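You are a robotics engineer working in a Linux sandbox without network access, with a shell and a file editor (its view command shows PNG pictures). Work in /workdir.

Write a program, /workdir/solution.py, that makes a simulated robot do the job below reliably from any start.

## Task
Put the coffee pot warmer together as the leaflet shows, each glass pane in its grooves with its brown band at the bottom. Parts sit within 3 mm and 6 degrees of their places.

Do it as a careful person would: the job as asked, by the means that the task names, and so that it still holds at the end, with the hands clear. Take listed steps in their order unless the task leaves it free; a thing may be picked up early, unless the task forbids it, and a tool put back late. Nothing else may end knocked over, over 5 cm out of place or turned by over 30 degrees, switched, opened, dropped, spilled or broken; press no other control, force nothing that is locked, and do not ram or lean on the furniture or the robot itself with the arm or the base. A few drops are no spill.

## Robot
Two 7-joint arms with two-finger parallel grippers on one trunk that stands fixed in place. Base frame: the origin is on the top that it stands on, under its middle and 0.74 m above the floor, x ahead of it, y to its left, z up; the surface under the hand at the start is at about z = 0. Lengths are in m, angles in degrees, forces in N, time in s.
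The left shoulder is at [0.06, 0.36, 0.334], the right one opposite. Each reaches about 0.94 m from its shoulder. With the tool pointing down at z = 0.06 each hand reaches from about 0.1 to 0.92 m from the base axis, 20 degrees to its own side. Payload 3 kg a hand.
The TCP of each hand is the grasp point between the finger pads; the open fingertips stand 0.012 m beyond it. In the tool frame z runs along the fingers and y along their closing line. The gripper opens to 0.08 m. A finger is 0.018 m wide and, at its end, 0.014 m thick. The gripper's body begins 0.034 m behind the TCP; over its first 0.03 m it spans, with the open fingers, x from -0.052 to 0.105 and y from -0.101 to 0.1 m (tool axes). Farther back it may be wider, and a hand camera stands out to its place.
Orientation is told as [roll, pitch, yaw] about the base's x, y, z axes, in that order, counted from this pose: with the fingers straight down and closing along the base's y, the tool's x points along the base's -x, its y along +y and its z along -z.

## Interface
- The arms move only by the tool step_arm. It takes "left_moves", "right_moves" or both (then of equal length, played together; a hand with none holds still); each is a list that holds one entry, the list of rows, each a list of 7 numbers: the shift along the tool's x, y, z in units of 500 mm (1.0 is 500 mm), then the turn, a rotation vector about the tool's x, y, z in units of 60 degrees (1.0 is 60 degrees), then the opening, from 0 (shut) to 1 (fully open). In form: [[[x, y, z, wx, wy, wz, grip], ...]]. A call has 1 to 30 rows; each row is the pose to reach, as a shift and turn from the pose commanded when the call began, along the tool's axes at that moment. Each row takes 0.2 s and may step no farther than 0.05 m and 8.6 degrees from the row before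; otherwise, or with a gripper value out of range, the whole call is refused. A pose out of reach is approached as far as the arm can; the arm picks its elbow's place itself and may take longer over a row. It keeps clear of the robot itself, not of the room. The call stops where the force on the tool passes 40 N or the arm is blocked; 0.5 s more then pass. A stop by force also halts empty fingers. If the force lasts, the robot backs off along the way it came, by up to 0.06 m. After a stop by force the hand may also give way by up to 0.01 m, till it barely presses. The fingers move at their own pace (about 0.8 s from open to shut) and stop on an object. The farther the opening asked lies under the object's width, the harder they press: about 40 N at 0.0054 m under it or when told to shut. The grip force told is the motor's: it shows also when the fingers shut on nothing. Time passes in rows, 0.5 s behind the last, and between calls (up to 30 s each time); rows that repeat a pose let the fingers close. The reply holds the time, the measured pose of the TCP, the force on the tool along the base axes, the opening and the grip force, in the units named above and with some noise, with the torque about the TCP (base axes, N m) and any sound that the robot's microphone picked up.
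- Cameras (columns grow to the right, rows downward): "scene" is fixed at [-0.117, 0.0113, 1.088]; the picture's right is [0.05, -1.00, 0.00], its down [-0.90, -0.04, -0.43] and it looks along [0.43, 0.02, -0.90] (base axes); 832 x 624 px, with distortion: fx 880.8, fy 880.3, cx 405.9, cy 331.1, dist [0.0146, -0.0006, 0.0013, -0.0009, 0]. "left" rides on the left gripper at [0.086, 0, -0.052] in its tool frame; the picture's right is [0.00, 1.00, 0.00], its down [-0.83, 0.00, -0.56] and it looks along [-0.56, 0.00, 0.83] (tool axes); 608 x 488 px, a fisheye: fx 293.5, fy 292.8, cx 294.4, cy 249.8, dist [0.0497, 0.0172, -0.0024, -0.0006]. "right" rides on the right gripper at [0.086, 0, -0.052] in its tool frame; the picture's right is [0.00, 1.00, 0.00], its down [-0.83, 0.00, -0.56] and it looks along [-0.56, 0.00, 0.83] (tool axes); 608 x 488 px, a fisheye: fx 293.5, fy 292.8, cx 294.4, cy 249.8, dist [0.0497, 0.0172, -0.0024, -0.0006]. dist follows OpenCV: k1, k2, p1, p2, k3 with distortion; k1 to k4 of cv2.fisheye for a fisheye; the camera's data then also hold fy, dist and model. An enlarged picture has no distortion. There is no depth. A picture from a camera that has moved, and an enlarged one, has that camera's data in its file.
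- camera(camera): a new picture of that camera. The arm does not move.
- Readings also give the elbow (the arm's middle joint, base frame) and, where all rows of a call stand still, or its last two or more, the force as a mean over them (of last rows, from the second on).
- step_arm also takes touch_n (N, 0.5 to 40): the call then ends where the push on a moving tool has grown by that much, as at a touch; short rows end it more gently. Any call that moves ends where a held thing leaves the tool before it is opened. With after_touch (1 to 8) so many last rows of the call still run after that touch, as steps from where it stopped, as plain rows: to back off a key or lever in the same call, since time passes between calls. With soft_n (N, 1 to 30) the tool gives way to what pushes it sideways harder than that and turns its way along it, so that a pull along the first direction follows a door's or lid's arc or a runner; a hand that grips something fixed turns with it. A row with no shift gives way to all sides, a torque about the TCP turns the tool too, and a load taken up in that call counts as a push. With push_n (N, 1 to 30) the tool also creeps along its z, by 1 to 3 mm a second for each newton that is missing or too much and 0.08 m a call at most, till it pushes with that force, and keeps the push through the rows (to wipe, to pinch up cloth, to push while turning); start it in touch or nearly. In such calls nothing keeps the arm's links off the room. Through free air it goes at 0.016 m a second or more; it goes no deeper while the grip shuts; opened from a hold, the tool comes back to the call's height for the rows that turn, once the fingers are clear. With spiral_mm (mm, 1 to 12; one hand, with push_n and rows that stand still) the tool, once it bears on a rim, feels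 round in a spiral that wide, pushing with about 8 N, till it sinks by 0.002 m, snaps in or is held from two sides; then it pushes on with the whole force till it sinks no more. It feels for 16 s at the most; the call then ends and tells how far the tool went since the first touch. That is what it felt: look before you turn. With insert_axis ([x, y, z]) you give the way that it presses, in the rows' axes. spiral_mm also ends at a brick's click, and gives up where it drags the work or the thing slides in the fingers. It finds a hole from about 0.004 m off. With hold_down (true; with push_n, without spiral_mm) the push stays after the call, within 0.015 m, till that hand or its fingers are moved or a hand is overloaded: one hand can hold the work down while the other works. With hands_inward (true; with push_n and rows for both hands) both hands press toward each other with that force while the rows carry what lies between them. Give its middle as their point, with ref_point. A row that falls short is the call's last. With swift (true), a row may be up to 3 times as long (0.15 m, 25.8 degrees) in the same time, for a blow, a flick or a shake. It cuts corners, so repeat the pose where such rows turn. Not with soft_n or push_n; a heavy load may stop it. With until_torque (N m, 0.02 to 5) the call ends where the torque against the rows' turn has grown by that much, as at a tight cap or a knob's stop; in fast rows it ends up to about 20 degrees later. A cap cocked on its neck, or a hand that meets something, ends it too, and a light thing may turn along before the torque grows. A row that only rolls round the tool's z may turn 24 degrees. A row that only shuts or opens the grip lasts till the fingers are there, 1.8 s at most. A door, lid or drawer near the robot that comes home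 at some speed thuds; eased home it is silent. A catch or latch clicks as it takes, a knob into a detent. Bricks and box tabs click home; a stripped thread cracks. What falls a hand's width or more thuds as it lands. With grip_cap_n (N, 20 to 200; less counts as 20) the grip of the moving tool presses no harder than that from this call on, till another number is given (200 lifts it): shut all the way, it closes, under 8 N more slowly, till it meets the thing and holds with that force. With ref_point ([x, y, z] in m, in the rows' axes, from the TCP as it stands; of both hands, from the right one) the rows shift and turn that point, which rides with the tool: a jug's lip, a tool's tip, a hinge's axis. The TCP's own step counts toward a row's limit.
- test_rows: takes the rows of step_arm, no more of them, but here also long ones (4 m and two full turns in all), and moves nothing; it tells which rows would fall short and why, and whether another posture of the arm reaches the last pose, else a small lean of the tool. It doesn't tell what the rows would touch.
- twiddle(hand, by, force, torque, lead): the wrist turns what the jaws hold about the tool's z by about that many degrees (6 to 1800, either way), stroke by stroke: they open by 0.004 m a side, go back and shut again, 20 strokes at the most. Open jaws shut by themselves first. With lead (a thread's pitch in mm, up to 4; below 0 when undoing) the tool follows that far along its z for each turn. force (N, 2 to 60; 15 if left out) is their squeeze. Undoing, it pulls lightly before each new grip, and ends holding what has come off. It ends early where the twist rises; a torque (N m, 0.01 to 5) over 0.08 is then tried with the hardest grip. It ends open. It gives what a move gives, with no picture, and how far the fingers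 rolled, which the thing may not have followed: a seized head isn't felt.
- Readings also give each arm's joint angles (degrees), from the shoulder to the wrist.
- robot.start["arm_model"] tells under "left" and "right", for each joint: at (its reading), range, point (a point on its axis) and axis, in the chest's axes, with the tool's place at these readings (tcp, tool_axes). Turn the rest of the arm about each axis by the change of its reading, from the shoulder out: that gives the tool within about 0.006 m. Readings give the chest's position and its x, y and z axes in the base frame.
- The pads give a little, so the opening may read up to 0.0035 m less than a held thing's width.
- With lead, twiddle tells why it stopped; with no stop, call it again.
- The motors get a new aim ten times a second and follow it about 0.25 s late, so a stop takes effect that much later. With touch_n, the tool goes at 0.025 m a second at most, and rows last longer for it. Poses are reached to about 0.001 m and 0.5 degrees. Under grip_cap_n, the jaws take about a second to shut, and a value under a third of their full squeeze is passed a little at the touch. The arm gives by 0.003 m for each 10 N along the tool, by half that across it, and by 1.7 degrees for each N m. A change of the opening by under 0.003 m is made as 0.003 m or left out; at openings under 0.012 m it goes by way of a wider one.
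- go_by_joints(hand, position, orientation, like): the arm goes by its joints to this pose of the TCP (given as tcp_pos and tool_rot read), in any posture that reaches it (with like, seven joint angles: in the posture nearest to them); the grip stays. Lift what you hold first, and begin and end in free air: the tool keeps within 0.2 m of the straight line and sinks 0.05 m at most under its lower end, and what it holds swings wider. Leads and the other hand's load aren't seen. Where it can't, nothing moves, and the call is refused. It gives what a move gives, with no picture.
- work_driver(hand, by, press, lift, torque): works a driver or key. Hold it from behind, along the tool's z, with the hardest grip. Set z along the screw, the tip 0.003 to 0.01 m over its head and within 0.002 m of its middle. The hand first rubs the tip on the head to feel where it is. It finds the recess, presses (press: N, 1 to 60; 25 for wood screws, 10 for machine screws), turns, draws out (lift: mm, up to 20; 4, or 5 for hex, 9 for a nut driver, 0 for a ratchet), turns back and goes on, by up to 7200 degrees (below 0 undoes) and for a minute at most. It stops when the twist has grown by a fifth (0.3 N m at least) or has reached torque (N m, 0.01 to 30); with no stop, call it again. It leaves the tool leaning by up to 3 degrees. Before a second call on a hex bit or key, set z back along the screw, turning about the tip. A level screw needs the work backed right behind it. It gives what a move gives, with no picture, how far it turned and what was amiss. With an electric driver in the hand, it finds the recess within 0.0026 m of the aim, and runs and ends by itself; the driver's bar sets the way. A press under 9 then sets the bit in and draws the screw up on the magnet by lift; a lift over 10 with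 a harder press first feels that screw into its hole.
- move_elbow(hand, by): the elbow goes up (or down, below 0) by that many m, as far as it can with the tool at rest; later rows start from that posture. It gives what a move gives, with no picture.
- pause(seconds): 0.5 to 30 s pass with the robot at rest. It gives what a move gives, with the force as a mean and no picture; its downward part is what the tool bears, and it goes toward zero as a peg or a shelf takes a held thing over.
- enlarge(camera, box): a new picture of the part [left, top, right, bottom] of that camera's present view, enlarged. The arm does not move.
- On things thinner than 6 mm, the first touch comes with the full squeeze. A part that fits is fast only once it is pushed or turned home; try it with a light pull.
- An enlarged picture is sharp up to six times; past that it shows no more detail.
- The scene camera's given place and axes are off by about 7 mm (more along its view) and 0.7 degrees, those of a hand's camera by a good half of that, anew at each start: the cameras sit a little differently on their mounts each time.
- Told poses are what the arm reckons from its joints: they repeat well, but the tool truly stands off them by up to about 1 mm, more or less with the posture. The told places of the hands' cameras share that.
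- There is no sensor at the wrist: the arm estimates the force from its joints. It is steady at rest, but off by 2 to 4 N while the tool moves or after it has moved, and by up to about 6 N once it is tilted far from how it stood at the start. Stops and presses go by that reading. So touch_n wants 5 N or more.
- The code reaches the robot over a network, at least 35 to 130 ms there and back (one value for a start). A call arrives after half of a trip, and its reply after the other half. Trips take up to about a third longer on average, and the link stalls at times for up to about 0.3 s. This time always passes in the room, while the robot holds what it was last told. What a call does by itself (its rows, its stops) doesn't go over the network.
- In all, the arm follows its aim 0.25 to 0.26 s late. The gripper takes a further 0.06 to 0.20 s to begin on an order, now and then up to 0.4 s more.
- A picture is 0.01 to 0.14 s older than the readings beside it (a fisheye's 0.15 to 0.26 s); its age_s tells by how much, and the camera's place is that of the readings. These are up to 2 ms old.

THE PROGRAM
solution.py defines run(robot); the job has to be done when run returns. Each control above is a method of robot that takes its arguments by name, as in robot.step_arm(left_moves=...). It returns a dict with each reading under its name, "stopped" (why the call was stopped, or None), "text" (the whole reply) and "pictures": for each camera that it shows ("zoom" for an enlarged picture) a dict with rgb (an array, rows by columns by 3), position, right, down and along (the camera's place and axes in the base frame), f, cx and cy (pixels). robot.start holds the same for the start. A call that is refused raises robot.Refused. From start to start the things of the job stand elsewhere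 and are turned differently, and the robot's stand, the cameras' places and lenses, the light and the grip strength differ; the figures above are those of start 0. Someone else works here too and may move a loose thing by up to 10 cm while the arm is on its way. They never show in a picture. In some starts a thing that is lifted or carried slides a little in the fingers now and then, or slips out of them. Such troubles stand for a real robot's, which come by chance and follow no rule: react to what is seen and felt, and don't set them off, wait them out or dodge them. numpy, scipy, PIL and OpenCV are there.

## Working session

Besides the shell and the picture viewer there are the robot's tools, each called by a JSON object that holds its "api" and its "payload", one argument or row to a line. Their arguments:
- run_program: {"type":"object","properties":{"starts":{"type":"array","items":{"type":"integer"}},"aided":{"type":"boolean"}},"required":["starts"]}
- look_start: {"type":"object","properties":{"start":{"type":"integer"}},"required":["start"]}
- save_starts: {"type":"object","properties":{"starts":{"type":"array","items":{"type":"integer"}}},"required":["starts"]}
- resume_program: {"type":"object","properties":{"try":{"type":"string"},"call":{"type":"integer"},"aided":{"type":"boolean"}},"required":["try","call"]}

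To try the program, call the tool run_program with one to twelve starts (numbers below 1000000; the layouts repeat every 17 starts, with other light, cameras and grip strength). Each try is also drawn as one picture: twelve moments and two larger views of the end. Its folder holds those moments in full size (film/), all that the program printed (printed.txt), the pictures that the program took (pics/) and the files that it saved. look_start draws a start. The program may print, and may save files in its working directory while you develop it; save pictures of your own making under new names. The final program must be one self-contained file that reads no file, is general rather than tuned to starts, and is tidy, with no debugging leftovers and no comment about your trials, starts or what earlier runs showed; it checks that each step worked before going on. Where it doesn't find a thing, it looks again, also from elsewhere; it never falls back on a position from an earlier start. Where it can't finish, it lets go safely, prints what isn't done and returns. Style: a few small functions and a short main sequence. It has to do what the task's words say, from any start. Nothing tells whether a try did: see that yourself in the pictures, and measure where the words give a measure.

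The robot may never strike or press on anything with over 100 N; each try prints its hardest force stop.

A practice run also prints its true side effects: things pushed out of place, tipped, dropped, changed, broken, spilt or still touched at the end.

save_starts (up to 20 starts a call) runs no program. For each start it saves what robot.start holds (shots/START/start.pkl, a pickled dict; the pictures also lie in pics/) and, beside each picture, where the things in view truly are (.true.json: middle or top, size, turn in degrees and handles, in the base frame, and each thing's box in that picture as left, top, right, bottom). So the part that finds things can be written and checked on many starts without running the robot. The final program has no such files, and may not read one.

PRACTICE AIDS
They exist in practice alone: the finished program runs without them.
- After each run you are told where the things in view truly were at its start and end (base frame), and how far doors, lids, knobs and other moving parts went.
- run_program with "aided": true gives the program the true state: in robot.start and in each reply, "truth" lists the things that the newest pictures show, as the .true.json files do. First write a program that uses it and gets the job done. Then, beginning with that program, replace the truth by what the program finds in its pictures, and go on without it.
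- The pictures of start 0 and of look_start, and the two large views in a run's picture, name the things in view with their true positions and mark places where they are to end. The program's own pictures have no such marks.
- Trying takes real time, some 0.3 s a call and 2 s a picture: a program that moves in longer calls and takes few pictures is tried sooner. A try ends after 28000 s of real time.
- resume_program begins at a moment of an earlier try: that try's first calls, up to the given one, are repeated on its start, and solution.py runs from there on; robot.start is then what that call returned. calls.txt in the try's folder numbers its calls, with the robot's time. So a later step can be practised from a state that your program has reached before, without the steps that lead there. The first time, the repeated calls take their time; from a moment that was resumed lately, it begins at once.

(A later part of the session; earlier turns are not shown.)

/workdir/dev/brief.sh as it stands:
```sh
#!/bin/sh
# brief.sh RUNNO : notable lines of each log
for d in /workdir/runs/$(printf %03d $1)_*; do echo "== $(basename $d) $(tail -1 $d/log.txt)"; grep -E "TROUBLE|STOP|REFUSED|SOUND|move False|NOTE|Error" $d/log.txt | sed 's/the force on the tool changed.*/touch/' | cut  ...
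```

{"api": "run_program", "payload": {
  "starts": [114,115,116,117,118,119,120,121,122,123,124,125]
}}

```text
start 114: the program ran to its end; ended at 709 s after 400 calls; force stops 1, the hardest at 40 N; side effects: none; picture: runs/038_start114/film.png
truly, at the start (base frame, m): brass candle cup middle [0.188, 0.216, 0.006], turned -117.0 degrees; white tealight middle [0.169, -0.102, 0.008], turned 173.0 degrees; short glass chimney middle [0.245, 0.315, 0.023], turned 152.0 degrees; short green glass pane middle [0.376, 0.128, 0.04], turned -87.0 degrees; short green glass pane middle [0.416, 0.13, 0.04], turned -87.0 degrees; long orange glass pane middle [0.456, 0.133, 0.04], turned -87.0 degrees; long orange glass pane middle [0.496, 0.135, 0.04], turned -87.0 degrees; bronze crown frame middle [0.427, -0.234, 0.008], turned 152.0 degrees; long brass grate bar middle [0.177, -0.217, 0.016], turned -122.0 degrees; short brass grate bar middle [0.191, 0.048, 0.009], turned 75.0 degrees; leaflet middle [0.635, -0.064, 0.133], turned -91.0 degrees; beech pane stand middle [0.436, 0.132, 0.01], turned -87.0 degrees; bronze warmer base middle [0.315, -0.03, 0.047], turned -90.0 degrees
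truly, at the end (base frame, m): brass candle cup middle [0.315, -0.03, 0.016], turned -118.0 degrees; white tealight middle [0.316, -0.029, 0.022], turned -52.0 degrees; short glass chimney middle [0.315, -0.029, 0.037], turned -57.0 degrees; short green glass pane middle [0.316, -0.095, 0.048], turned 180.0 degrees; short green glass pane middle [0.315, 0.035, 0.048], turned 0.0 degrees; long orange glass pane middle [0.27, -0.031, 0.048], turned -90.0 degrees; long orange glass pane middle [0.36, -0.03, 0.048], turned -90.0 degrees; bronze crown frame middle [0.315, -0.03, 0.092], turned -90.0 degrees; long brass grate bar middle [0.316, -0.03, 0.1], turned -90.0 degrees; short brass grate bar middle [0.316, -0.03, 0.1], turned 0.0 degrees
The warmer is put together.

start 115: the program ran to its end; ended at 635 s after 374 calls; force stops 0; side effects: none; picture: runs/038_start115/film.png
truly, at the start (base frame, m): brass candle cup middle [0.193, 0.071, 0.006], turned -127.0 degrees; white tealight middle [0.185, -0.164, 0.008], turned 26.0 degrees; short glass chimney middle [0.291, 0.154, 0.023], turned 8.0 degrees; short green glass pane middle [0.311, -0.014, 0.04], turned -83.0 degrees; short green glass pane middle [0.351, -0.009, 0.04], turned -83.0 degrees; long orange glass pane middle [0.391, -0.004, 0.04], turned -83.0 degrees; long orange glass pane middle [0.43, 0.001, 0.04], turned -83.0 degrees; bronze crown frame middle [0.42, -0.502, 0.008], turned 174.0 degrees; long brass grate bar middle [0.448, -0.234, 0.009], turned -103.0 degrees; short brass grate bar middle [0.161, -0.504, 0.009], turned -109.0 degrees; leaflet middle [0.623, -0.272, 0.133], turned -89.0 degrees; bronze warmer base middle [0.315, -0.23, 0.047], turned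 -90.0 degrees; beech bar stand middle [0.275, -0.42, 0.007], turned -90.0 degrees; beech pane stand middle [0.371, -0.007, 0.01], turned -83.0 degrees
truly, at the end (base frame, m): brass candle cup middle [0.315, -0.231, 0.016], turned 38.0 degrees; white tealight middle [0.315, -0.231, 0.022], turned 86.0 degrees; short glass chimney middle [0.315, -0.232, 0.037], turned 143.0 degrees; short green glass pane middle [0.315, -0.165, 0.048], turned 0.0 degrees; short green glass pane middle [0.315, -0.295, 0.048], turned -180.0 degrees; long orange glass pane middle [0.27, -0.23, 0.048], turned -90.0 degrees; long orange glass pane middle [0.36, -0.23, 0.048], turned -90.0 degrees; bronze crown frame middle [0.315, -0.229, 0.092], turned -90.0 degrees; long brass grate bar middle [0.316, -0.23, 0.1], turned 90.0 degrees; short brass grate bar middle [0.315, -0.23, 0.1], turned 0.0 degrees
The warmer is put together.

start 116: the program ran to its end; ended at 709 s after 414 calls; force stops 0; side effects: none; picture: runs/038_start116/film.png
truly, at the start (base frame, m): brass candle cup middle [0.189, 0.15, 0.006], turned -107.0 degrees; short glass chimney middle [0.321, 0.318, 0.023], turned -174.0 degrees; short green glass pane middle [0.278, 0.095, 0.04], turned -88.0 degrees; short green glass pane middle [0.318, 0.097, 0.04], turned -88.0 degrees; long orange glass pane middle [0.358, 0.098, 0.04], turned -88.0 degrees; long orange glass pane middle [0.398, 0.099, 0.04], turned -88.0 degrees; bronze crown frame middle [0.299, -0.297, 0.008], turned -94.0 degrees; long brass grate bar middle [0.36, -0.044, 0.009], turned 52.0 degrees; leaflet middle [0.538, -0.206, 0.133], turned -89.0 degrees; beech pane stand middle [0.338, 0.097, 0.01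], turned -88.0 degrees
truly, at the end (base frame, m): brass candle cup middle [0.215, -0.08, 0.016], turned 13.0 degrees; white tealight middle [0.215, -0.079, 0.022], turned -32.0 degrees; short glass chimney middle [0.215, -0.079, 0.037], turned -62.0 degrees; short green glass pane middle [0.215, -0.145, 0.048], turned 180.0 degrees; short green glass pane middle [0.215, -0.015, 0.048], turned -180.0 degrees; long orange glass pane middle [0.17, -0.08, 0.048], turned -90.0 degrees; long orange glass pane middle [0.26, -0.08, 0.048], turned -90.0 degrees; bronze crown frame middle [0.215, -0.08, 0.092], turned -90.0 degrees; long brass grate bar middle [0.215, -0.08, 0.1], turned 90.0 degrees; short brass grate bar middle [0.215, -0.08, 0.1], turned -180.0 degrees
The warmer is put together.

start 117: the program ran to its end; ended at 671 s after 395 calls; force stops 0; side effects: none; picture: runs/038_start117/film.png
truly, at the start (base frame, m): brass candle cup middle [0.473, 0.363, 0.006], turned -78.0 degrees; white tealight middle [0.147, 0.091, 0.008], turned -162.0 degrees; short glass chimney middle [0.26, 0.458, 0.023], turned 55.0 degrees; short green glass pane middle [0.297, 0.256, 0.04], turned -103.0 degrees; short green glass pane middle [0.336, 0.247, 0.04], turned -103.0 degrees; long orange glass pane middle [0.375, 0.238, 0.04], turned -103.0 degrees; long orange glass pane middle [0.414, 0.229, 0.04], turned -103.0 degrees; bronze crown frame middle [0.411, -0.142, 0.008], turned -90.0 degrees; long brass grate bar middle [0.119, -0.043, 0.009], turned 60.0 degrees; short brass grate bar middle [0.292, -0.22, 0.009], turned 76.0 degrees; leaflet middle [0.611, 0.007, 0.133], turned -95.0 degrees; beech pane stand middle [0.356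, 0.242, 0.01], turned -103.0 degrees; bronze warmer base middle [0.315, 0.07, 0.047], turned -90.0 degrees
truly, at the end (base frame, m): brass candle cup middle [0.315, 0.07, 0.016], turned 101.0 degrees; white tealight middle [0.316, 0.07, 0.022], turned 56.0 degrees; short glass chimney middle [0.315, 0.07, 0.037], turned -57.0 degrees; short green glass pane middle [0.315, 0.135, 0.048], turned 180.0 degrees; short green glass pane middle [0.316, 0.005, 0.048], turned 0.0 degrees; long orange glass pane middle [0.36, 0.071, 0.048], turned -90.0 degrees; long orange glass pane middle [0.271, 0.07, 0.048], turned -90.0 degrees; bronze crown frame middle [0.315, 0.069, 0.092], turned -90.0 degrees; long brass grate bar middle [0.315, 0.069, 0.1], turned 90.0 degrees; short brass grate bar middle [0.316, 0.069, 0.1], turned -180.0 degrees
The warmer is put together.

start 118: the program ran to its end; ended at 613 s after 377 calls; force stops 1, the hardest at 40 N; side effects: none; picture: runs/038_start118/film.png
truly, at the start (base frame, m): brass candle cup middle [0.43, 0.337, 0.006], turned 99.0 degrees; white tealight middle [0.469, 0.01, 0.008], turned 100.0 degrees; short glass chimney middle [0.175, 0.117, 0.023], turned -173.0 degrees; short green glass pane middle [0.313, 0.244, 0.04], turned -110.0 degrees; short green glass pane middle [0.351, 0.23, 0.04], turned -110.0 degrees; long orange glass pane middle [0.388, 0.216, 0.04], turned -110.0 degrees; long orange glass pane middle [0.426, 0.202, 0.04], turned -110.0 degrees; bronze crown frame middle [0.415, -0.168, 0.008], turned 14.0 degrees; long brass grate bar middle [0.14, 0.002, 0.009], turned -48.0 degrees; short brass grate bar middle [0.108, -0.148, 0.009], turned -12.0 degrees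; leaflet middle [0.643, 0.028, 0.133], turned -90.0 degrees; bronze warmer base middle [0.315, 0.02, 0.047], turned -90.0 degrees; beech pane stand middle [0.369, 0.223, 0.01], turned -110.0 degrees
truly, at the end (base frame, m): brass candle cup middle [0.315, 0.02, 0.016], turned 84.0 degrees; white tealight middle [0.314, 0.019, 0.022], turned -170.0 degrees; short glass chimney middle [0.314, 0.02, 0.037], turned 82.0 degrees; short green glass pane middle [0.315, 0.085, 0.048], turned -180.0 degrees; short green glass pane middle [0.315, -0.045, 0.048], turned 180.0 degrees; long orange glass pane middle [0.36, 0.02, 0.048], turned -90.0 degrees; long orange glass pane middle [0.27, 0.02, 0.048], turned -90.0 degrees; bronze crown frame middle [0.315, 0.019, 0.092], turned 90.0 degrees; long brass grate bar middle [0.316, 0.019, 0.1], turned -90.0 degrees; short brass grate bar middle [0.316, 0.019, 0.1], turned 0.0 degrees
The warmer is put together.

start 119: the program ran to its end; ended at 658 s after 395 calls; force stops 0; side effects: none; picture: runs/038_start119/film.png
truly, at the start (base frame, m): brass candle cup middle [0.158, 0.165, 0.006], turned -113.0 degrees; white tealight middle [0.169, -0.002, 0.008], turned 174.0 degrees; short glass chimney middle [0.263, 0.311, 0.023], turned -156.0 degrees; short green glass pane middle [0.28, 0.124, 0.04], turned -83.0 degrees; short green glass pane middle [0.319, 0.129, 0.04], turned -83.0 degrees; long orange glass pane middle [0.359, 0.133, 0.04], turned -83.0 degrees; long orange glass pane middle [0.399, 0.138, 0.04], turned -83.0 degrees; bronze crown frame middle [0.422, -0.301, 0.008], turned -48.0 degrees; long brass grate bar middle [0.238, -0.292, 0.009], turned -35.0 degrees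; short brass grate bar middle [0.132, -0.056, 0.009], turned -174.0 degrees; leaflet middle [0.64, -0.076, 0.133], turned -90.0 degrees; bronze warmer base middle [0.315, -0.03, 0.047], turned -90.0 degrees
truly, at the end (base frame, m): brass candle cup middle [0.315, -0.031, 0.016], turned -23.0 degrees; white tealight middle [0.314, -0.031, 0.022], turned -141.0 degrees; short glass chimney middle [0.315, -0.031, 0.037], turned -170.0 degrees; short green glass pane middle [0.315, 0.035, 0.048], turned 180.0 degrees; short green glass pane middle [0.315, -0.095, 0.048], turned 180.0 degrees; long orange glass pane middle [0.36, -0.03, 0.048], turned -90.0 degrees; long orange glass pane middle [0.27, -0.03, 0.048], turned -90.0 degrees; bronze crown frame middle [0.316, -0.03, 0.092], turned -90.0 degrees; long brass grate bar middle [0.316, -0.03, 0.1], turned -90.0 degrees; short brass grate bar middle [0.316, -0.03, 0.1], turned 180.0 degrees
The warmer is put together.

start 120: the program ran to its end; ended at 770 s after 339 calls; force stops 0; side effects: none; picture: runs/038_start120/film.png
truly, at the start (base frame, m): brass candle cup middle [0.176, -0.122, 0.006], turned 169.0 degrees; white tealight middle [0.479, 0.245, 0.008], turned -81.0 degrees; short glass chimney middle [0.106, -0.019, 0.023], turned 33.0 degrees; short green glass pane middle [0.302, 0.158, 0.04], turned -72.0 degrees; short green glass pane middle [0.341, 0.17, 0.04], turned -72.0 degrees; long orange glass pane middle [0.379, 0.182, 0.04], turned -72.0 degrees; long orange glass pane middle [0.417, 0.194, 0.04], turned -72.0 degrees; bronze crown frame middle [0.408, -0.266, 0.008], turned -86.0 degrees; long brass grate bar middle [0.23, -0.073, 0.009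], turned -86.0 degrees; short brass grate bar middle [0.166, -0.21, 0.009], turned -1.0 degrees; leaflet middle [0.613, -0.031, 0.133], turned -98.0 degrees; bronze warmer base middle [0.315, -0.03, 0.047], turned -90.0 degrees; beech bar stand middle [0.275, -0.22, 0.007], turned -90.0 degrees; beech pane stand middle [0.36, 0.176, 0.01], turned -72.0 degrees
truly, at the end (base frame, m): brass candle cup middle [0.315, -0.03, 0.016], turned 78.0 degrees; white tealight middle [0.479, 0.245, 0.008], turned -81.0 degrees; short glass chimney middle [0.165, 0.134, 0.023], turned -34.0 degrees; short green glass pane middle [0.302, 0.158, 0.04], turned -72.0 degrees; short green glass pane middle [0.341, 0.17, 0.04], turned -72.0 degrees; long orange glass pane middle [0.379, 0.182, 0.04], turned -72.0 degrees; long orange glass pane middle [0.417, 0.194, 0.04], turned -72.0 degrees; bronze crown frame middle [0.408, -0.266, 0.008], turned -86.0 degrees; long brass grate bar middle [0.23, -0.073, 0.009], turned -86.0 degrees; short brass grate bar middle [0.166, -0.21, 0.009], turned -1.0 degrees
the cup slipped out of the fingers
not found: cup
not found: cup
not found: cup
not found: cup
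Not done: cup, tealight, chimney, long pane 1, long pane 2, short pane 1, short pane 2, frame, long bar, short bar

start 121: the program ran to its end; ended at 948 s after 354 calls; force stops 1, the hardest at 40 N; side effects: none; picture: runs/038_start121/film.png
truly, at the start (base frame, m): brass candle cup middle [0.29, 0.287, 0.006], turned -101.0 degrees; white tealight middle [0.078, 0.149, 0.008], turned 104.0 degrees; short glass chimney middle [0.158, 0.174, 0.023], turned -162.0 degrees; short green glass pane middle [0.338, 0.159, 0.04], turned -78.0 degrees; short green glass pane middle [0.377, 0.167, 0.04], turned -78.0 degrees; long orange glass pane middle [0.416, 0.175, 0.04], turned -78.0 degrees; long orange glass pane middle [0.456, 0.183, 0.04], turned -78.0 degrees; bronze crown frame middle [0.438, -0.228, 0.008], turned 101.0 degrees; long brass grate bar middle [0.167, -0.24, 0.009], turned 125.0 degrees; short brass grate bar middle [0.19, -0.134, 0.009], turned 168.0 degrees; leaflet middle [0.634, -0.05, 0.133], turned -90.0 degrees; bronze warmer base middle [0.315, -0.03, 0.047], turned -90.0 degrees; beech pane stand middle [0.397, 0.171, 0.01], turned -78.0 degrees; beech bar stand middle [0.275, -0.22, 0.007], turned -90.0 degrees
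truly, at the end (base frame, m): brass candle cup middle [0.315, -0.03, 0.016], turned -169.0 degrees; white tealight middle [0.316, -0.031, 0.022], turned 44.0 degrees; short glass chimney middle [0.082, 0.025, 0.027], turned 174.0 degrees; short green glass pane middle [0.338, 0.159, 0.04], turned -78.0 degrees; short green glass pane middle [0.377, 0.167, 0.04], turned -78.0 degrees; long orange glass pane middle [0.416, 0.175, 0.04], turned -78.0 degrees; long orange glass pane middle [0.456, 0.183, 0.04], turned -78.0 degrees; bronze crown frame middle [0.438, -0.228, 0.008], turned 101.0 degrees; long brass grate bar middle [0.167, -0.24, 0.009], turned 125.0 degrees; short brass grate bar middle [0.19, -0.134, 0.009], turned 168.0 degrees
the hand did not get above the tealight
the hand was stopped while it carried the chimney
the chimney slipped out of the fingers
the chimney cannot be reached
the chimney cannot be reached
the chimney cannot be reached
Not done: chimney, long pane 1, long pane 2, short pane 1, short pane 2, frame, long bar, short bar

start 122: the program ran to its end; ended at 967 s after 515 calls; force stops 0; side effects: none; picture: runs/038_start122/film.png
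truly, at the start (base frame, m): brass candle cup middle [0.475, -0.028, 0.006], turned -157.0 degrees; white tealight middle [0.085, 0.103, 0.008], turned -38.0 degrees; short glass chimney middle [0.275, 0.256, 0.023], turned 28.0 degrees; short green glass pane middle [0.344, 0.093, 0.04], turned -77.0 degrees; short green glass pane middle [0.383, 0.101, 0.04], turned -77.0 degrees; long orange glass pane middle [0.422, 0.11, 0.04], turned -77.0 degrees; long orange glass pane middle [0.461, 0.119, 0.04], turned -77.0 degrees; bronze crown frame middle [0.306, -0.42, 0.008], turned -99.0 degrees; long brass grate bar middle [0.132, -0.049, 0.009], turned 43.0 degrees; short brass grate bar middle [0.048, -0.157, 0.009], turned -96.0 degrees; leaflet middle [0.64, -0.116, 0.133], turned -90.0 degrees; bronze warmer base middle [0.315, -0.08, 0.047], turned -90.0 degrees; beech pane stand middle [0.403, 0.106, 0.01], turned -77.0 degrees; beech bar stand middle [0.275, -0.27, 0.007], turned -90.0 degrees
truly, at the end (base frame, m): brass candle cup middle [0.315, -0.08, 0.016], turned -30.0 degrees; white tealight middle [0.316, -0.081, 0.022], turned 172.0 degrees; short glass chimney middle [0.315, -0.08, 0.037], turned -69.0 degrees; short green glass pane middle [0.316, -0.015, 0.048], turned 0.0 degrees; short green glass pane middle [0.314, -0.145, 0.048], turned 0.0 degrees; long orange glass pane middle [0.27, -0.08, 0.048], turned -90.0 degrees; long orange glass pane middle [0.36, -0.081, 0.048], turned -90.0 degrees; bronze crown frame middle [0.315, -0.081, 0.092], turned 90.0 degrees; long brass grate bar middle [0.315, -0.081, 0.1], turned -90.0 degrees; short brass grate bar middle [0.316, -0.081, 0.1], turned 180.0 degrees
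the chimney slipped out of the fingers
the chimney is no longer where it was
The warmer is put together.

start 123: the program ran to its end; ended at 706 s after 406 calls; force stops 0; side effects: none; picture: runs/038_start123/film.png
truly, at the start (base frame, m): brass candle cup middle [0.116, -0.034, 0.006], turned 146.0 degrees; white tealight middle [0.494, 0.083, 0.008], turned -171.0 degrees; short glass chimney middle [0.315, 0.189, 0.023], turned 5.0 degrees; short green glass pane middle [0.299, 0.036, 0.04], turned -72.0 degrees; short green glass pane middle [0.337, 0.048, 0.04], turned -72.0 degrees; long orange glass pane middle [0.375, 0.06, 0.04], turned -72.0 degrees; long orange glass pane middle [0.413, 0.072, 0.04], turned -72.0 degrees; bronze crown frame middle [0.431, -0.307, 0.008], turned -86.0 degrees; long brass grate bar middle [0.106, -0.179, 0.009], turned -146.0 degrees; short brass grate bar middle [0.203, -0.38, 0.009], turned 102.0 degrees; leaflet middle [0.636, -0.172, 0.133], turned -88.0 degrees; beech pane stand middle [0.356, 0.054, 0.01], turned -72.0 degrees; bronze warmer base middle [0.315, -0.13, 0.047], turned -90.0 degrees
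truly, at the end (base frame, m): brass candle cup middle [0.314, -0.13, 0.016], turned -64.0 degrees; white tealight middle [0.314, -0.13, 0.022], turned -73.0 degrees; short glass chimney middle [0.314, -0.13, 0.037], turned 110.0 degrees; short green glass pane middle [0.315, -0.195, 0.048], turned -180.0 degrees; short green glass pane middle [0.315, -0.065, 0.048], turned -180.0 degrees; long orange glass pane middle [0.27, -0.131, 0.048], turned -90.0 degrees; long orange glass pane middle [0.36, -0.131, 0.048], turned -90.0 degrees; bronze crown frame middle [0.315, -0.131, 0.092], turned -90.0 degrees; long brass grate bar middle [0.315, -0.131, 0.1], turned -90.0 degrees; short brass grate bar middle [0.315, -0.131, 0.1], turned -180.0 degrees
The warmer is put together.

start 124: the program ran to its end; ended at 1812 s after 448 calls; force stops 0; side effects: none; picture: runs/038_start124/film.png
truly, at the start (base frame, m): brass candle cup middle [0.178, 0.072, 0.006], turned -21.0 degrees; white tealight middle [0.485, 0.248, 0.008], turned 105.0 degrees; short glass chimney middle [0.277, 0.177, 0.023], turned -145.0 degrees; short green glass pane middle [0.381, 0.146, 0.04], turned -91.0 degrees; short green glass pane middle [0.421, 0.145, 0.04], turned -91.0 degrees; long orange glass pane middle [0.461, 0.144, 0.04], turned -91.0 degrees; long orange glass pane middle [0.501, 0.144, 0.04], turned -91.0 degrees; bronze crown frame middle [0.459, -0.259, 0.008], turned -92.0 degrees; long brass grate bar middle [0.045, -0.099, 0.009], turned 2.0 degrees; short brass grate bar middle [0.191, -0.113, 0.009], turned 57.0 degrees; leaflet middle [0.641, -0.046, 0.133], turned -92.0 degrees; beech pane stand middle [0.441, 0.145, 0.01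], turned -91.0 degrees; bronze warmer base middle [0.315, -0.03, 0.047], turned -90.0 degrees; beech bar stand middle [0.275, -0.22, 0.007], turned -90.0 degrees
truly, at the end (base frame, m): brass candle cup middle [0.315, -0.03, 0.016], turned -141.0 degrees; white tealight middle [0.485, 0.248, 0.008], turned 105.0 degrees; short glass chimney middle [0.277, 0.177, 0.023], turned -145.0 degrees; short green glass pane middle [0.381, 0.145, 0.04], turned -91.0 degrees; short green glass pane middle [0.421, 0.145, 0.04], turned -91.0 degrees; long orange glass pane middle [0.464, 0.143, 0.04], turned -91.0 degrees; long orange glass pane middle [0.5, 0.143, 0.04], turned -91.0 degrees; bronze crown frame middle [0.459, -0.259, 0.008], turned -92.0 degrees; long brass grate bar middle [0.045, -0.099, 0.009], turned 2.0 degrees; short brass grate bar middle [0.191, -0.113, 0.009], turned 57.0 degrees
the fallen long pane 2 cannot be reached
the hand was stopped on its way down to the tealight
the hand was stopped on its way down to the tealight
the hand was stopped on its way down to the tealight
the hand was stopped on its way down to the tealight
the hand was stopped on its way down to the tealight
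Not done: tealight, chimney, long pane 1, long pane 2, short pane 1, short pane 2, frame, long bar, short bar

start 125: the program ran to its end; ended at 638 s after 385 calls; force stops 0; side effects: none; picture: runs/038_start125/film.png
truly, at the start (base frame, m): brass candle cup middle [0.292, 0.417, 0.006], turned -54.0 degrees; white tealight middle [0.451, -0.039, 0.008], turned -156.0 degrees; short glass chimney middle [0.478, 0.323, 0.023], turned 179.0 degrees; short green glass pane middle [0.23, 0.28, 0.04], turned -108.0 degrees; short green glass pane middle [0.268, 0.268, 0.04], turned -108.0 degrees; long orange glass pane middle [0.306, 0.256, 0.04], turned -108.0 degrees; long orange glass pane middle [0.344, 0.244, 0.04], turned -108.0 degrees; bronze crown frame middle [0.441, -0.209, 0.008], turned -6.0 degrees; long brass grate bar middle [0.136, 0.16, 0.009], turned 71.0 degrees; short brass grate bar middle [0.453, 0.047, 0.009], turned -49.0 degrees; leaflet middle [0.644, 0.034, 0.133], turned -90.0 degrees; bronze warmer base middle [0.315, 0.07, 0.047], turned -90.0 degrees; beech pane stand middle [0.287, 0.262, 0.01], turned -108.0 degrees; beech bar stand middle [0.275, -0.12, 0.007], turned -90.0 degrees
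truly, at the end (base frame, m): brass candle cup middle [0.316, 0.07, 0.016], turned 156.0 degrees; white tealight middle [0.316, 0.069, 0.022], turned -66.0 degrees; short glass chimney middle [0.315, 0.07, 0.037], turned 134.0 degrees; short green glass pane middle [0.315, 0.135, 0.048], turned 0.0 degrees; short green glass pane middle [0.315, 0.005, 0.048], turned 0.0 degrees; long orange glass pane middle [0.27, 0.07, 0.048], turned -90.0 degrees; long orange glass pane middle [0.36, 0.07, 0.048], turned -90.0 degrees; bronze crown frame middle [0.315, 0.07, 0.092], turned 90.0 degrees; long brass grate bar middle [0.315, 0.07, 0.1], turned -90.0 degrees; short brass grate bar middle [0.315, 0.071, 0.1], turned -180.0 degrees
The warmer is put together.
```

```bash
cd /workdir; dev/brief.sh 38 140 8
```

```text
== 038_start114 [708s c400] real 1550s cpu 187s
[221s c91] STOP step_arm stopped in row 1 (right hand): the force on the tool passed its limit at 40 N (the readings are from after the stop
[380s c183] NOTE hold long pane 1 v31 [-0.01 -5.06  0.1 ] 
[585s c315] NOTE hold frame v51 [ 0.21 -5.8  -0.05] 
== 038_start115 [635s c374] real 1511s cpu 179s
== 038_start116 [709s c414] real 1652s cpu 196s
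[193s c87] NOTE aside tealight True
== 038_start117 [671s c395] real 1497s cpu 149s
== 038_start118 [613s c377] real 1361s cpu 133s
[177s c83] STOP step_arm stopped in row 1 (left hand): the force on the tool passed its limit at 40 N (the readings are from after the stop)
== 038_start119 [658s c395] real 1443s cpu 138s
== 038_start120 [770s c339] real 1686s cpu 294s
[188s c87] NOTE aside chimney True
[229s c104] STOP step_arm stopped in row 22 (left hand): the held thing left the tool; the commanded pose is now the measured one | ['heard:
[229s c104]     move False z143.3 off[ 0.65 -0.29 -0.4 ] goal[ 0.65 -0.29 -0.4 ] F[0.0, -2.1, 1.8] w16.5 q[-17.3  20.8  70.9 141.8 -34.7  36
[229s c104] TROUBLE the cup slipped out of the fingers
[370s c165] TROUBLE not found: cup
[496s c222] TROUBLE not found: cup
[628s c279] TROUBLE not found: cup
[762s c336] TROUBLE not found: cup
== 038_start121 [948s c354] real 2439s cpu 890s
[314s c132] STOP step_arm stopped in row 14 (right hand): the force on the tool passed its limit at 40 N (the readings are from after the st
[314s c132]     move False z56.4 off[0.44 1.59 1.51] goal[ 26.59 -16.78  15.89] F[-1.0, -1.4, 1.7] w51.2 q[ 47.6  27.2  32.8 135.3 -34.8  25
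[314s c132] TROUBLE the hand did not get above the tealight
[450s c203] STOP step_arm stopped in row 10 (right hand): the held thing left the tool; the commanded pose is now the measured one | ['heard
[450s c203]     move False z165.0 off[-0.38 -0.32 -0.04] goal[-96.71  89.96  -0.07] F[-1.6, -0.7, 0.5] w25.6 q[ 34.8   0.2  34.4 147.    0.7
[450s c203] TROUBLE the hand was stopped while it carried the chimney
[453s c204] TROUBLE the chimney slipped out of the fingers
[552s c244] NOTE retry chimney
== 038_start122 [967s c515] real 2119s cpu 364s
[260s c136] STOP step_arm stopped in row 6 (right hand): the held thing left the tool; the commanded pose is now the measured one | []
[260s c136]     move False z165.0 off[-0.04 -0.01 -0.62] goal[-16.91 235.04  -0.65] F[1.5, -2.5, 1.6] w0.0 q[ 10.8  29.2  56.  121.8 -34.1  
[260s c136] TROUBLE the chimney slipped out of the fingers
[400s c195] NOTE aside chimney True
[422s c203] TROUBLE the chimney is no longer where it was
[522s c245] NOTE retry chimney
== 038_start123 [706s c406] real 1756s cpu 275s
[192s c86] NOTE aside short bar True
== 038_start124 [1812s c448] real 5483s cpu 3331s
[162s c69] TROUBLE the fallen long pane 2 cannot be reached
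[577s c175] STOP step_arm stopped in row 1 (left hand): touch
[577s c175]     move False z29.0 off[-0.17 -0.09  0.03] goal[-0.07 -0.06  6.19] F[0.9, -2.4, 1.0] w51.0 q[-15.5  25.2  23.2 144.1 -37.3  15.
[577s c175] TROUBLE the hand was stopped on its way down to the tealight
[884s c244] STOP step_arm stopped in row 1 (left hand): touch
[884s c244]     move False z28.3 off[0.96 1.32 0.03] goal[0.98 1.35 5.39] F[0.5, -1.8, 4.1] w51.0 q[   5.    22.6    7.3  146.1  -10.5   11.
[884s c244] TROUBLE the hand was stopped on its way down to the tealight
[1191s c311] STOP step_arm stopped in row 1 (left hand): touch
== 038_start125 [638s c385] real 1476s cpu 148s
```

```bash
cd /workdir; wc -l src/*; cat src/5_job.py
```

```text
  305 src/1_geometry.py
  239 src/2_vision.py
  187 src/3_arm.py
  113 src/4_plan.py
  454 src/5_job.py
 1298 total
# ------------------------------------------------------------------ the job

TABLE = grid(np.arange(-20, 620, 3.), np.arange(-620, 570, 3.))
STATIONS = [(310, 390), (310, 130), (310, -130), (310, -390)]
SPARE_STATIONS = [(240, 0), (400, -230), (400, 230), (340, -500), (340, 480)]
FOUND, SURE = .42, .57
ATTEMPTS = 5
MEETING = (410, 0, 230)
# A sweep: how far beside the pane's foot and how high the fingertips begin, then their shifts across and up.
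INTO_SLOT = 61.5, 69, (17, 17, 49), (0, 6, 6)
OFF_STAND = -13, 21.7, (-43, -43, -68), (0, -19, -19)
NUDGES = [(0, 0), (0, 0), (.8, 0), (-.8, 0), (0, .6), (0, -.6), (1.6, 0), (-1.6, 0), (2.4, 0), (-2.4, 0)]


class Bench:
    """What is known about the things on the table, and the looks that keep it fresh."""

    def __init__(self, robot):
        self.fixtures, self.shapes = make_robot(), make_things()
        self.things, self.fitted, self.calibrated = {}, {}, False
        self.arms = [Arm(robot, side, self.things) for side in ('left', 'right')]

    def obstacles(self, *skipped):
        return [thing for thing in self.things.values() if thing not in skipped]

    def others(self, *skipped):
        return self.fixtures + self.obstacles(*skipped)

    def use(self, arm):
        for other in self.arms:
            if other is not arm:
                other.park()

    def overlook(self, x, y, half=270):
        arm = self.arms[0 if y > 200 else 1]
        self.use(arm)
        if arm.swing(pose(x + 44, y, 350, ry=34) @ DOWN) and arm.opening < 80:
            arm.grip(80)
        return arm.look(grid((x - half, x + half), (y - half, y + half), (0,)))

    def survey(self):
        """Finds all that is not yet fitted, looking from further places while something is missing."""
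        views = [self.overlook(*spot) for spot in STATIONS]
        for name in self.shapes:
            self.things.pop(name, None)
        if self.fitted:
            self.find_again(views)
        for spot in [*SPARE_STATIONS, None]:
            for name in self.shapes:
                if name not in self.things and (name == 'base' or 'base' in self.things):
                    self.find(name, views, SURE if spot and self.calibrated else FOUND)
            missing = [name for name in self.shapes if name not in self.things]
            if not missing or spot is None:
                return missing
            views.append(self.overlook(*spot))

    def find(self, name, views, least):
        thing, area = self.shapes[name], TABLE
        if name == 'leaflet':
            area = area[(area[:, 0] > 380) & (abs(area[:, 1]) < 400)]
        at, support = search(thing.put(thing.rests[0]), views, self.others(), area)
        stand = self.things.get('bar stand')
        if name.endswith('bar') and stand and stand.distance(at[:3, 3]) < 5:
            near = area[norm(area - at[:2, 3], axis=1) < 40]
            at, support = search(thing.put(pose(z=7)), views, self.others(stand), near)
        for rest in thing.rests[1:] if support < (.72 if self.fitted else least) else ():
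            toppled, share = search(thing.put(rest), views, self.others(), area)
            if .92 * share > support:
                at, support = toppled, .92 * share
        if support < least:
            return
        self.relocate(thing, at)
        panes = [thing for name, thing in self.things.items() if 'pane' in name]
        if len(panes) == 4 and 'pane stand' not in self.things:
            self.things['pane stand'] = make_pane_stand(panes)
        if not self.calibrated:
            self.calibrated = all([self.calibrate(arm, thing) for arm in self.arms[::-1]])

    def assembly(self):
        """The base with the flat parts on it as one thing, and the things round it."""
        base = self.shapes['base']
        parts = [self.shapes[name].put(at) for name, at in self.fitted.items() if not self.shapes[name].tubes]
        edges = [np.c_[part.points(), part.edges[:, 3:] @ part.at[:3, :3].T] for part in parts]
        boxes = [np.sort(placed(part.at, corners), 0) for part in parts for corners in part.boxes]
        return (Thing('base', [base.edges, *edges], [*base.boxes, *boxes], at=base.at),
                [thing for thing in self.others(base) if thing.name not in self.fitted])

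    def find_again(self, views, *held):
        """Looks for the base, with all that is on it, round its last place."""
        whole, others = self.assembly()
        area = TABLE[norm(TABLE - whole.at[:2, 3], axis=1) < 125]
        at, support = search(whole.put(pose()), views, [*others, *held], area)
        if support < FOUND:
            raise Trouble('the base is not found again')
        self.relocate(self.shapes['base'], at @ pose(rz=180 * (at[:3, 0] @ whole.at[:3, 0] < 0)))

    def relocate(self, thing, at):
        """Notes the thing's new pose; the base and what is fitted on it move as one."""
        thing.at, self.things[thing.name] = at, thing
        if thing.name in self.fitted or thing.name == 'base':
            base = at @ inv(self.fitted.get(thing.name, pose()))
            for name, on_base in [('base', pose()), *self.fitted.items()]:
                self.things[name] = self.shapes[name]
                self.things[name].at = base @ on_base

    def fit_on(self, part, at):
        """Notes that the part now belongs to the base, at that pose on it."""
        self.fitted[part.name] = at
        self.relocate(self.things['base'], self.things['base'].at)

    def calibrate(self, arm, base):
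        """Finds how the camera sits on the hand by looking at the base with the wrist turned."""
        self.use(arm)
        out, views = base.at[:2, 3] - arm.shoulder, []
        over = arm.shoulder + out * max(1, 380 / norm(out))
        for turn in (-60, 20, 90, 160):
            if arm.swing(pose(*over, 240, rz=np.degrees(np.arctan2(out[1], out[0])) - arm.sign * turn) @ DOWN):
                views.append(arm.look(base.points()))
        for reach in ((15, 15, 12, 0, 0, 2), (3, 3, 3, 0, 0, 0)):
            fits = [(view, *settle(base, view, [], reach, (3, 3, 5, .5, .5, 2))) for view in views]
            fits = [(view, at) for view, at, support in fits if support > FOUND]
            if len(fits) < 2:
                raise Trouble('the base was not seen well enough to set up the cameras')
            error, base.at = mount_error(*zip(*fits))
            arm.mount = arm.mount @ error
        return True

    def track(self, thing, view, *held, least=FOUND, reach=(6, 3)):
        """Refines the pose of a thing that stands where it was last seen; False if it does not."""
        glazed = thing.name == 'base' and sum('pane' in name for name in self.fitted) == 4
        model, others = self.assembly() if glazed else (thing, self.others(thing))
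        reach, play = thing.freedoms(reach[0], 0, 0, reach[1], 1), thing.freedoms(3, .7, .1, 3, .3)
        at, support = settle(model, view, [*others, *held], reach, play)
        if support > least:
            self.relocate(thing, at)
        return support > least


class Job:
    """The moves of the assembly. Between `take` and `release` one arm holds `part` at `held` in its tool frame."""

    def __init__(self, robot):
        self.bench = Bench(robot)
        self.arm = self.step = self.part = self.taken = self.held = self.origin = None

    def goal(self, step):
        bench = self.bench
        if step.guide == 'base':
            return bench.things['base'].at @ step.goal
        nominal = next(other.goal for other in STEPS if other.part == step.guide)
        return bench.things[step.guide].at @ inv(nominal) @ step.goal

    def scene_at(self, step):
        """The things as they will stand when the step is due."""
        earlier = {other.part: other.goal for other in STEPS[:STEPS.index(step)]}
        return [thing.put(self.bench.things['base'].at @ earlier[thing.name]) if thing.name in earlier else thing
                for thing in self.bench.obstacles() if thing.name != step.part]

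    def direct_plans(self, step, part):
        arms = [arm for arm in self.bench.arms if not self.part or arm is not self.arm]
        return plans(arms, step, part, self.bench.things['base'].at @ step.goal, self.scene_at(step))

    def choose(self, part, options, opening):
        """The first plan that the arm can follow to its end, and the way to the part."""
        bench, hand, failed = self.bench, hand_points(opening), []
        for plan in options:
            arm, start, end = plan.arm, part.at @ plan.spin @ plan.grasp, plan.goal @ plan.grasp
            if any(other is arm and norm(twist(inv(tried) @ start)) < 17 for other, tried in failed):
                continue
            load = np.r_[hand, placed(inv(plan.grasp), part.edges[:, :3])]
            if not self.part:
                bench.use(arm)
            way = arm.route(arm.aim, start, hand, bench.obstacles())
            onward = [] if self.part else [*arm.route(start, end, load, bench.obstacles(part)), end]
            if arm.reaches([*way, start, *onward]):
                return plan, way
            failed.append((arm, start))
            if len(failed) > 24:
                break
        return None, None

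    def approach(self, step, part, options):
        """Brings the fingers to the part by one of the plans and gives that plan; None if none will do."""
        plan, way = self.choose(part, options, step.opening)
        if plan is None:
            return None
        arm, grasp = plan.arm, plan.spin @ plan.grasp
        arm.opening = step.opening
        if not arm.move(*way):
            raise Trouble(f'the hand did not get above the {part.name}')
        for height in (part.points()[:, 2].max() + 22 - (part.at @ grasp)[2, 3], 2):
            if not self.bench.track(part, arm.look(part.points()), reach=(12, 18) if self.part else (6, 3)):
                raise Trouble(f'the {part.name} is no longer where it was')
            if not arm.move(raised(part.at @ grasp, height), touch_n=12):
                raise Trouble(f'the hand was stopped on its way down to the {part.name}')
        arm.move(part.at @ grasp, step=.8)
        return plan

    def take(self, step, part, options):
        """Picks the part up by one of the plans and gives that plan; None if none will do."""
        plan = self.approach(step, part, options)
        if plan is None:
            return None
        arm = plan.arm
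        arm.grip(0)
        if not max(step.width - 4.5, .8) < arm.width < step.width + 2:
            arm.grip(step.opening)
            raise Trouble(f'the fingers did not close on the {part.name}')
        if self.part:
            self.origin = level(self.origin, 0)
            self.withdraw()
        else:
            self.origin = part.at @ plan.spin if part.lies() else level(part.at @ plan.spin, part.at[2, 3])
        self.arm, self.step, self.part = arm, step, self.bench.things.pop(part.name)
        self.taken = self.held = inv(plan.grasp)
        self.bring(raised(arm.aim, 16), step=8)
        return plan

    def bring(self, *waypoints, **limits):
        """Moves the held part; False if it was stopped."""
        arrived = self.arm.move(*waypoints, **limits)
        if self.arm.width < self.step.width * .4:
            self.part = None
            raise Trouble(f'the {self.step.part} slipped out of the fingers')
        return arrived

    def carry(self, goal):
        arm = self.arm
        load = np.r_[hand_points(arm.width), placed(self.held, self.part.edges[:, :3])]
        if not self.bring(*arm.route(arm.aim, goal @ inv(self.held), load, self.bench.obstacles())):
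            raise Trouble(f'the hand was stopped while it carried the {self.part.name}')

    def look_past_load(self, points):
        return self.arm.look(np.r_[points, self.load().points(), self.load().points() - (0, 0, 15)])

    def see_hold(self, view):
        """How the part sits in the fingers."""
        at, support = find_in_fingers(self.part.put(self.arm.tool @ self.taken), view)
        if support < FOUND - .1:
            raise Trouble(f'the {self.part.name} is not seen in the fingers')
        return inv(self.arm.tool) @ at

    def load(self):
        return self.part.put(self.arm.tool @ self.held)

    def mate(self):
        return self.bench.things['frame' if self.step.guide == 'frame' else 'base']

    def present(self, spin):
        """Holds the part high over its place, so far aside that it and the base both show, and measures them."""
        offset = self.step.goal[:3, 3] * (1, 1, 0)
        beside = inv(self.step.goal) @ pose(*offset * 26 / max(norm(offset), 1)) @ self.step.goal
        for _ in range(3):
            self.carry(self.goal(self.step) @ beside @ spin @ pose(y=-.6 * inv(self.taken)[1, 3]))
            view = self.look_past_load(self.mate().points())
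            self.held = self.see_hold(view)
            if self.bench.track(self.mate(), view, self.load()):
                return
            self.bring(raised(self.arm.aim, 110))
            view = self.look_past_load(self.mate().at[:3, 3] + grid((-200, 200), (-200, 200), (0,)))
            self.bench.find_again([view], self.load())
        raise Trouble('the base is no longer where it was')

    def insert(self, spin):
        """Measures the held part at its entry and lowers it; each time it is held up, it tries a little aside."""
        arm, step = self.arm, self.step
        seat = lambda: self.goal(step) @ spin @ inv(self.held)
        for nudge in NUDGES:
            self.present(spin)
            self.bring(raised(seat(), arm.aim[2, 3] - seat()[2, 3]))
            self.bring(raised(seat(), step.depth + 5), touch_n=12)
            view = self.look_past_load(self.mate().points())
            held = self.see_hold(view)
            if self.load().offset(arm.tool @ held) > 1.5:
                self.held = held
            self.bench.track(self.mate(), view, self.load(), least=SURE)
            aim = pose(*(self.goal(step) @ spin)[:2, :2] @ nudge) @ seat()
            if self.lower(aim):
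                return
            self.bring(raised(aim, step.depth + 5), step=8)
        raise Trouble(f'the {step.part} does not go into its place')

    def lower(self, seat):
        """Lowers the tool stage by stage; False if it is held up on the way or meets no seat."""
        arm, depth, drop = self.arm, self.step.depth, self.step.drop
        for height, limits in ((depth + 1.5, dict(step=2)), (depth - 2.5, dict(step=1.5)),
                               (min(depth - 2.5, drop + 4), dict(step=4, touch_n=12))):
            if not self.bring(raised(seat, height), **limits) or arm.held_up() > .95:
                return False
        for height in [drop] if drop else (-1, -2.5, -4.5):
            if not self.bring(raised(seat, height), step=1.5) or arm.held_up() > .6:
                break
        return abs(arm.tool[2, 3] - seat[2, 3] - drop) < min(depth / 2, 3.2)

    def release(self):
        arm, self.part = self.arm, None
        arm.grip(self.step.opening)
        arm.move(raised(arm.aim, 20), step=10)
        arm.move(raised(arm.aim, 30))
        arm.raise_elbow()

    def fit_part(self, step):
        bench = self.bench
        part = bench.things[step.part]
        if part.lies() and part.boxes:
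            plan = self.hand_over(step, part)
        else:
            plan = self.take(step, part, self.direct_plans(step, part))
        if plan is None and not self.part and self.set_aside(step):
            plan = self.take(step, part, self.direct_plans(step, part))
        if plan is None:
            raise Trouble(f'the {part.name} cannot be reached')
        self.insert(inv(bench.things['base'].at @ step.goal) @ plan.goal)
        self.release()
        self.verify(step, part)

    def verify(self, step, part):
        """Checks that the part sits in its place, looking at a flat one from the side."""
        bench, arm = self.bench, self.arm
        for from_side in (not part.tubes, True):
            if from_side:
                arm.turn_aside()
            view = arm.look(np.r_[part.put(self.goal(step)).points(), self.mate().points()])
            bench.track(self.mate(), view, part.put(self.goal(step)), least=SURE)
            part.at = self.goal(step)
            play = (2, 2, 1, 1, 1, .01 if part.tubes else 1)
            at, support = settle(part, view, bench.others(), (4, 4, 0, 0, 0, 0), play)
            if support > FOUND and (abs(twist(inv(part.at) @ at)) < (4.5, 4.5, 2.2, 3, 3, 4)).all():
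                return bench.fit_on(part, level(inv(bench.things['base'].at) @ at, step.goal[2, 3]))
        raise Trouble(f'the {part.name} is not seen in its place')

    def free_spots(self, part):
        """Poses on the table with room round them, the roomiest first."""
        base = self.bench.things['base'].at[:3, 3]
        spots = grid(np.arange(150, 480, 15), np.arange(-450, 460, 15), (10,))
        room = clearance(spots[:, None], self.bench.others(part))
        spots = spots[np.argsort(norm(spots - base, axis=1) / 8 - np.minimum(room, 120))]
        for _ in range(10):
            for yaw in (0,) if part.tubes else (0, 90, 45, -45):
                at = pose(*spots[0, :2], rz=yaw)
                if clearance(part.put(at).points(), self.bench.others(part)) > 30:
                    yield at
            spots = spots[norm(spots - spots[0], axis=1) > 60]

    def set_down(self, spot):
        """Stands the held part on the spot and lets go."""
        part = self.part
        self.carry(spot)
        with suppress(Trouble):
            self.held = self.see_hold(self.look_past_load(spot[None, :3, 3]))
        if self.bring(raised(spot, 5) @ inv(self.held), touch_n=12):
            self.bring(raised(spot, -.5) @ inv(self.held), step=1.5)
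        self.release()
        self.bench.relocate(part, spot)

    def set_aside(self, step):
        """Moves a part from where it cannot be taken to its place to a spot from where it can."""
        bench = self.bench
        part, loose = bench.things[step.part], replace(step, leans=ALL_LEANS)
        ways_to = lambda spot: plans(bench.arms, loose, part, spot, bench.obstacles(part))
        if part.sway or part.lies() and part.boxes or not any(ways_to(raised(part.at, 100))):
            return False
        spots = (spot for spot in self.free_spots(part) if least_cost(self.direct_plans(step, part.put(spot))) < 16)
        plan = self.take(step, part, chain.from_iterable(map(ways_to, islice(spots, 3))))
        if plan:
            self.set_down(plan.goal)
            if not bench.track(part, self.arm.look(part.points())):
                raise Trouble(f'the {part.name} is not seen where it was set down')
        return bool(plan)

    def hand_over(self, step, part):
        """One hand takes a plate that lies flat by its long edges and holds it upright for the other to take."""
        bench, (x, _, z) = self.bench, part.boxes[0][1]
        view = bench.overlook(*part.points().mean(0)[:2], half=75)
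        bench.track(part, view)
        part.at = by_its_mark(part, view)
        holds = [(sign * (x - inset), -z / 2, tip) for tip, inset, sign in product((-6, .3, 1.5), (10, 5), (1, -1))]
        edgewise = step.held_as(part.rests[-1], holds, z, min(z + 20, 80), LEANS)
        options = [plans([arm], edgewise, part, pose(*MEETING, rz=90 - 120 * arm.sign), bench.obstacles(part))
                   for arm in bench.arms]
        plan = self.take(edgewise, part, sorted(chain(*options), key=attrgetter('cost')))
        if plan:
            self.carry(plan.goal)
            bench.relocate(part, self.load().at)
            bench.relocate(make_hand(self.arm.width), self.arm.tool)
            return self.take(step, part, self.direct_plans(step, part))

    def withdraw(self):
        """The giving hand opens and draws back to its own side."""
        arm, back = self.arm, self.arm.aim @ pose(z=-90)
        self.bench.things.pop('hand')
        arm.grip(self.step.opening)
        arm.move(back, pose(y=220 * arm.sign) @ back)
        arm.park()

    def sweep(self, step, pane):
        """Shut fingers sweep a pane that leans on the next one back into its slot (first tipping that one toward it,
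        which raises its top above that one), or a pane that lies half off the stand onto the table."""
        bench, upright = self.bench, level(pane.at, 0)
        aside, tip, ahead, up = INTO_SLOT if pane.at[2, 2] > 0 else OFF_STAND
        holds = [(aside, y, tip) for y in (0, 15, -15, 30, -30)]
        step = step.held_as(pose(rz=90) @ inv(upright) @ pane.at, holds, 2, 2)
        way = upright @ pose(y=ahead, z=up) @ inv(upright)
        others = [thing for thing in bench.obstacles() if 'pane' not in thing.name]
        plan = self.approach(step, pane, plans(bench.arms, step, pane, way[-1] @ pane.at, others))
        if plan is None:
            raise Trouble(f'the fallen {pane.name} cannot be reached')
        plan.arm.move(*way @ plan.arm.aim, step=3, touch_n=12)
        plan.arm.move(raised(plan.arm.aim, 60), step=10)

    def let_go(self):
        """Sets a held part down where it came from, or else on whatever is under it."""
        with suppress(Trouble):
            if self.part:
                self.bench.use(self.arm)
                for name in ('hand', self.part.name):
                    self.bench.things.pop(name, None)
                self.set_down(self.origin)
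        if self.part:
            self.arm.move(raised(self.arm.aim, 12 - self.arm.aim[2, 3]), touch_n=10)
            self.release()

    def assemble(self):
        bench = self.bench
        missing = bench.survey()
        todo = [step for step in STEPS if step.part not in bench.fitted]
        for step in todo:
            if step.part not in missing and bench.things[step.part].slants():
                return self.sweep(step, bench.things[step.part])
        if 'base' in missing or todo[0].part in missing:
            raise Trouble(f'not found: {", ".join(missing)}')
        awkward = [step for step in todo if step.part not in missing
                   and least_cost(self.direct_plans(step, bench.things[step.part])) > 22]
        for step in todo:
            awkward = [later for later in awkward if later.part not in bench.fitted and not self.set_aside(later)]
            if step.part in missing:
                raise Trouble(f'not found: {step.part}')
            self.fit_part(step)


def run(robot):
    job, rounds = Job(robot), Counter()
    for arm in job.bench.arms:
        arm.move(raised(arm.aim, 370 - arm.aim[2, 3]))
    while len(job.bench.fitted) < len(STEPS) and rounds[len(job.bench.fitted)] < ATTEMPTS:
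        try:
            job.assemble()
        except (Trouble, robot.Refused) as trouble:
            print(trouble)
            job.let_go()
        rounds[len(job.bench.fitted)] += 1
    job.bench.use(None)
    left = [step.part for step in STEPS if step.part not in job.bench.fitted]
    print(f'Not done: {", ".join(left)}' if left else 'The warmer is put together.')
```

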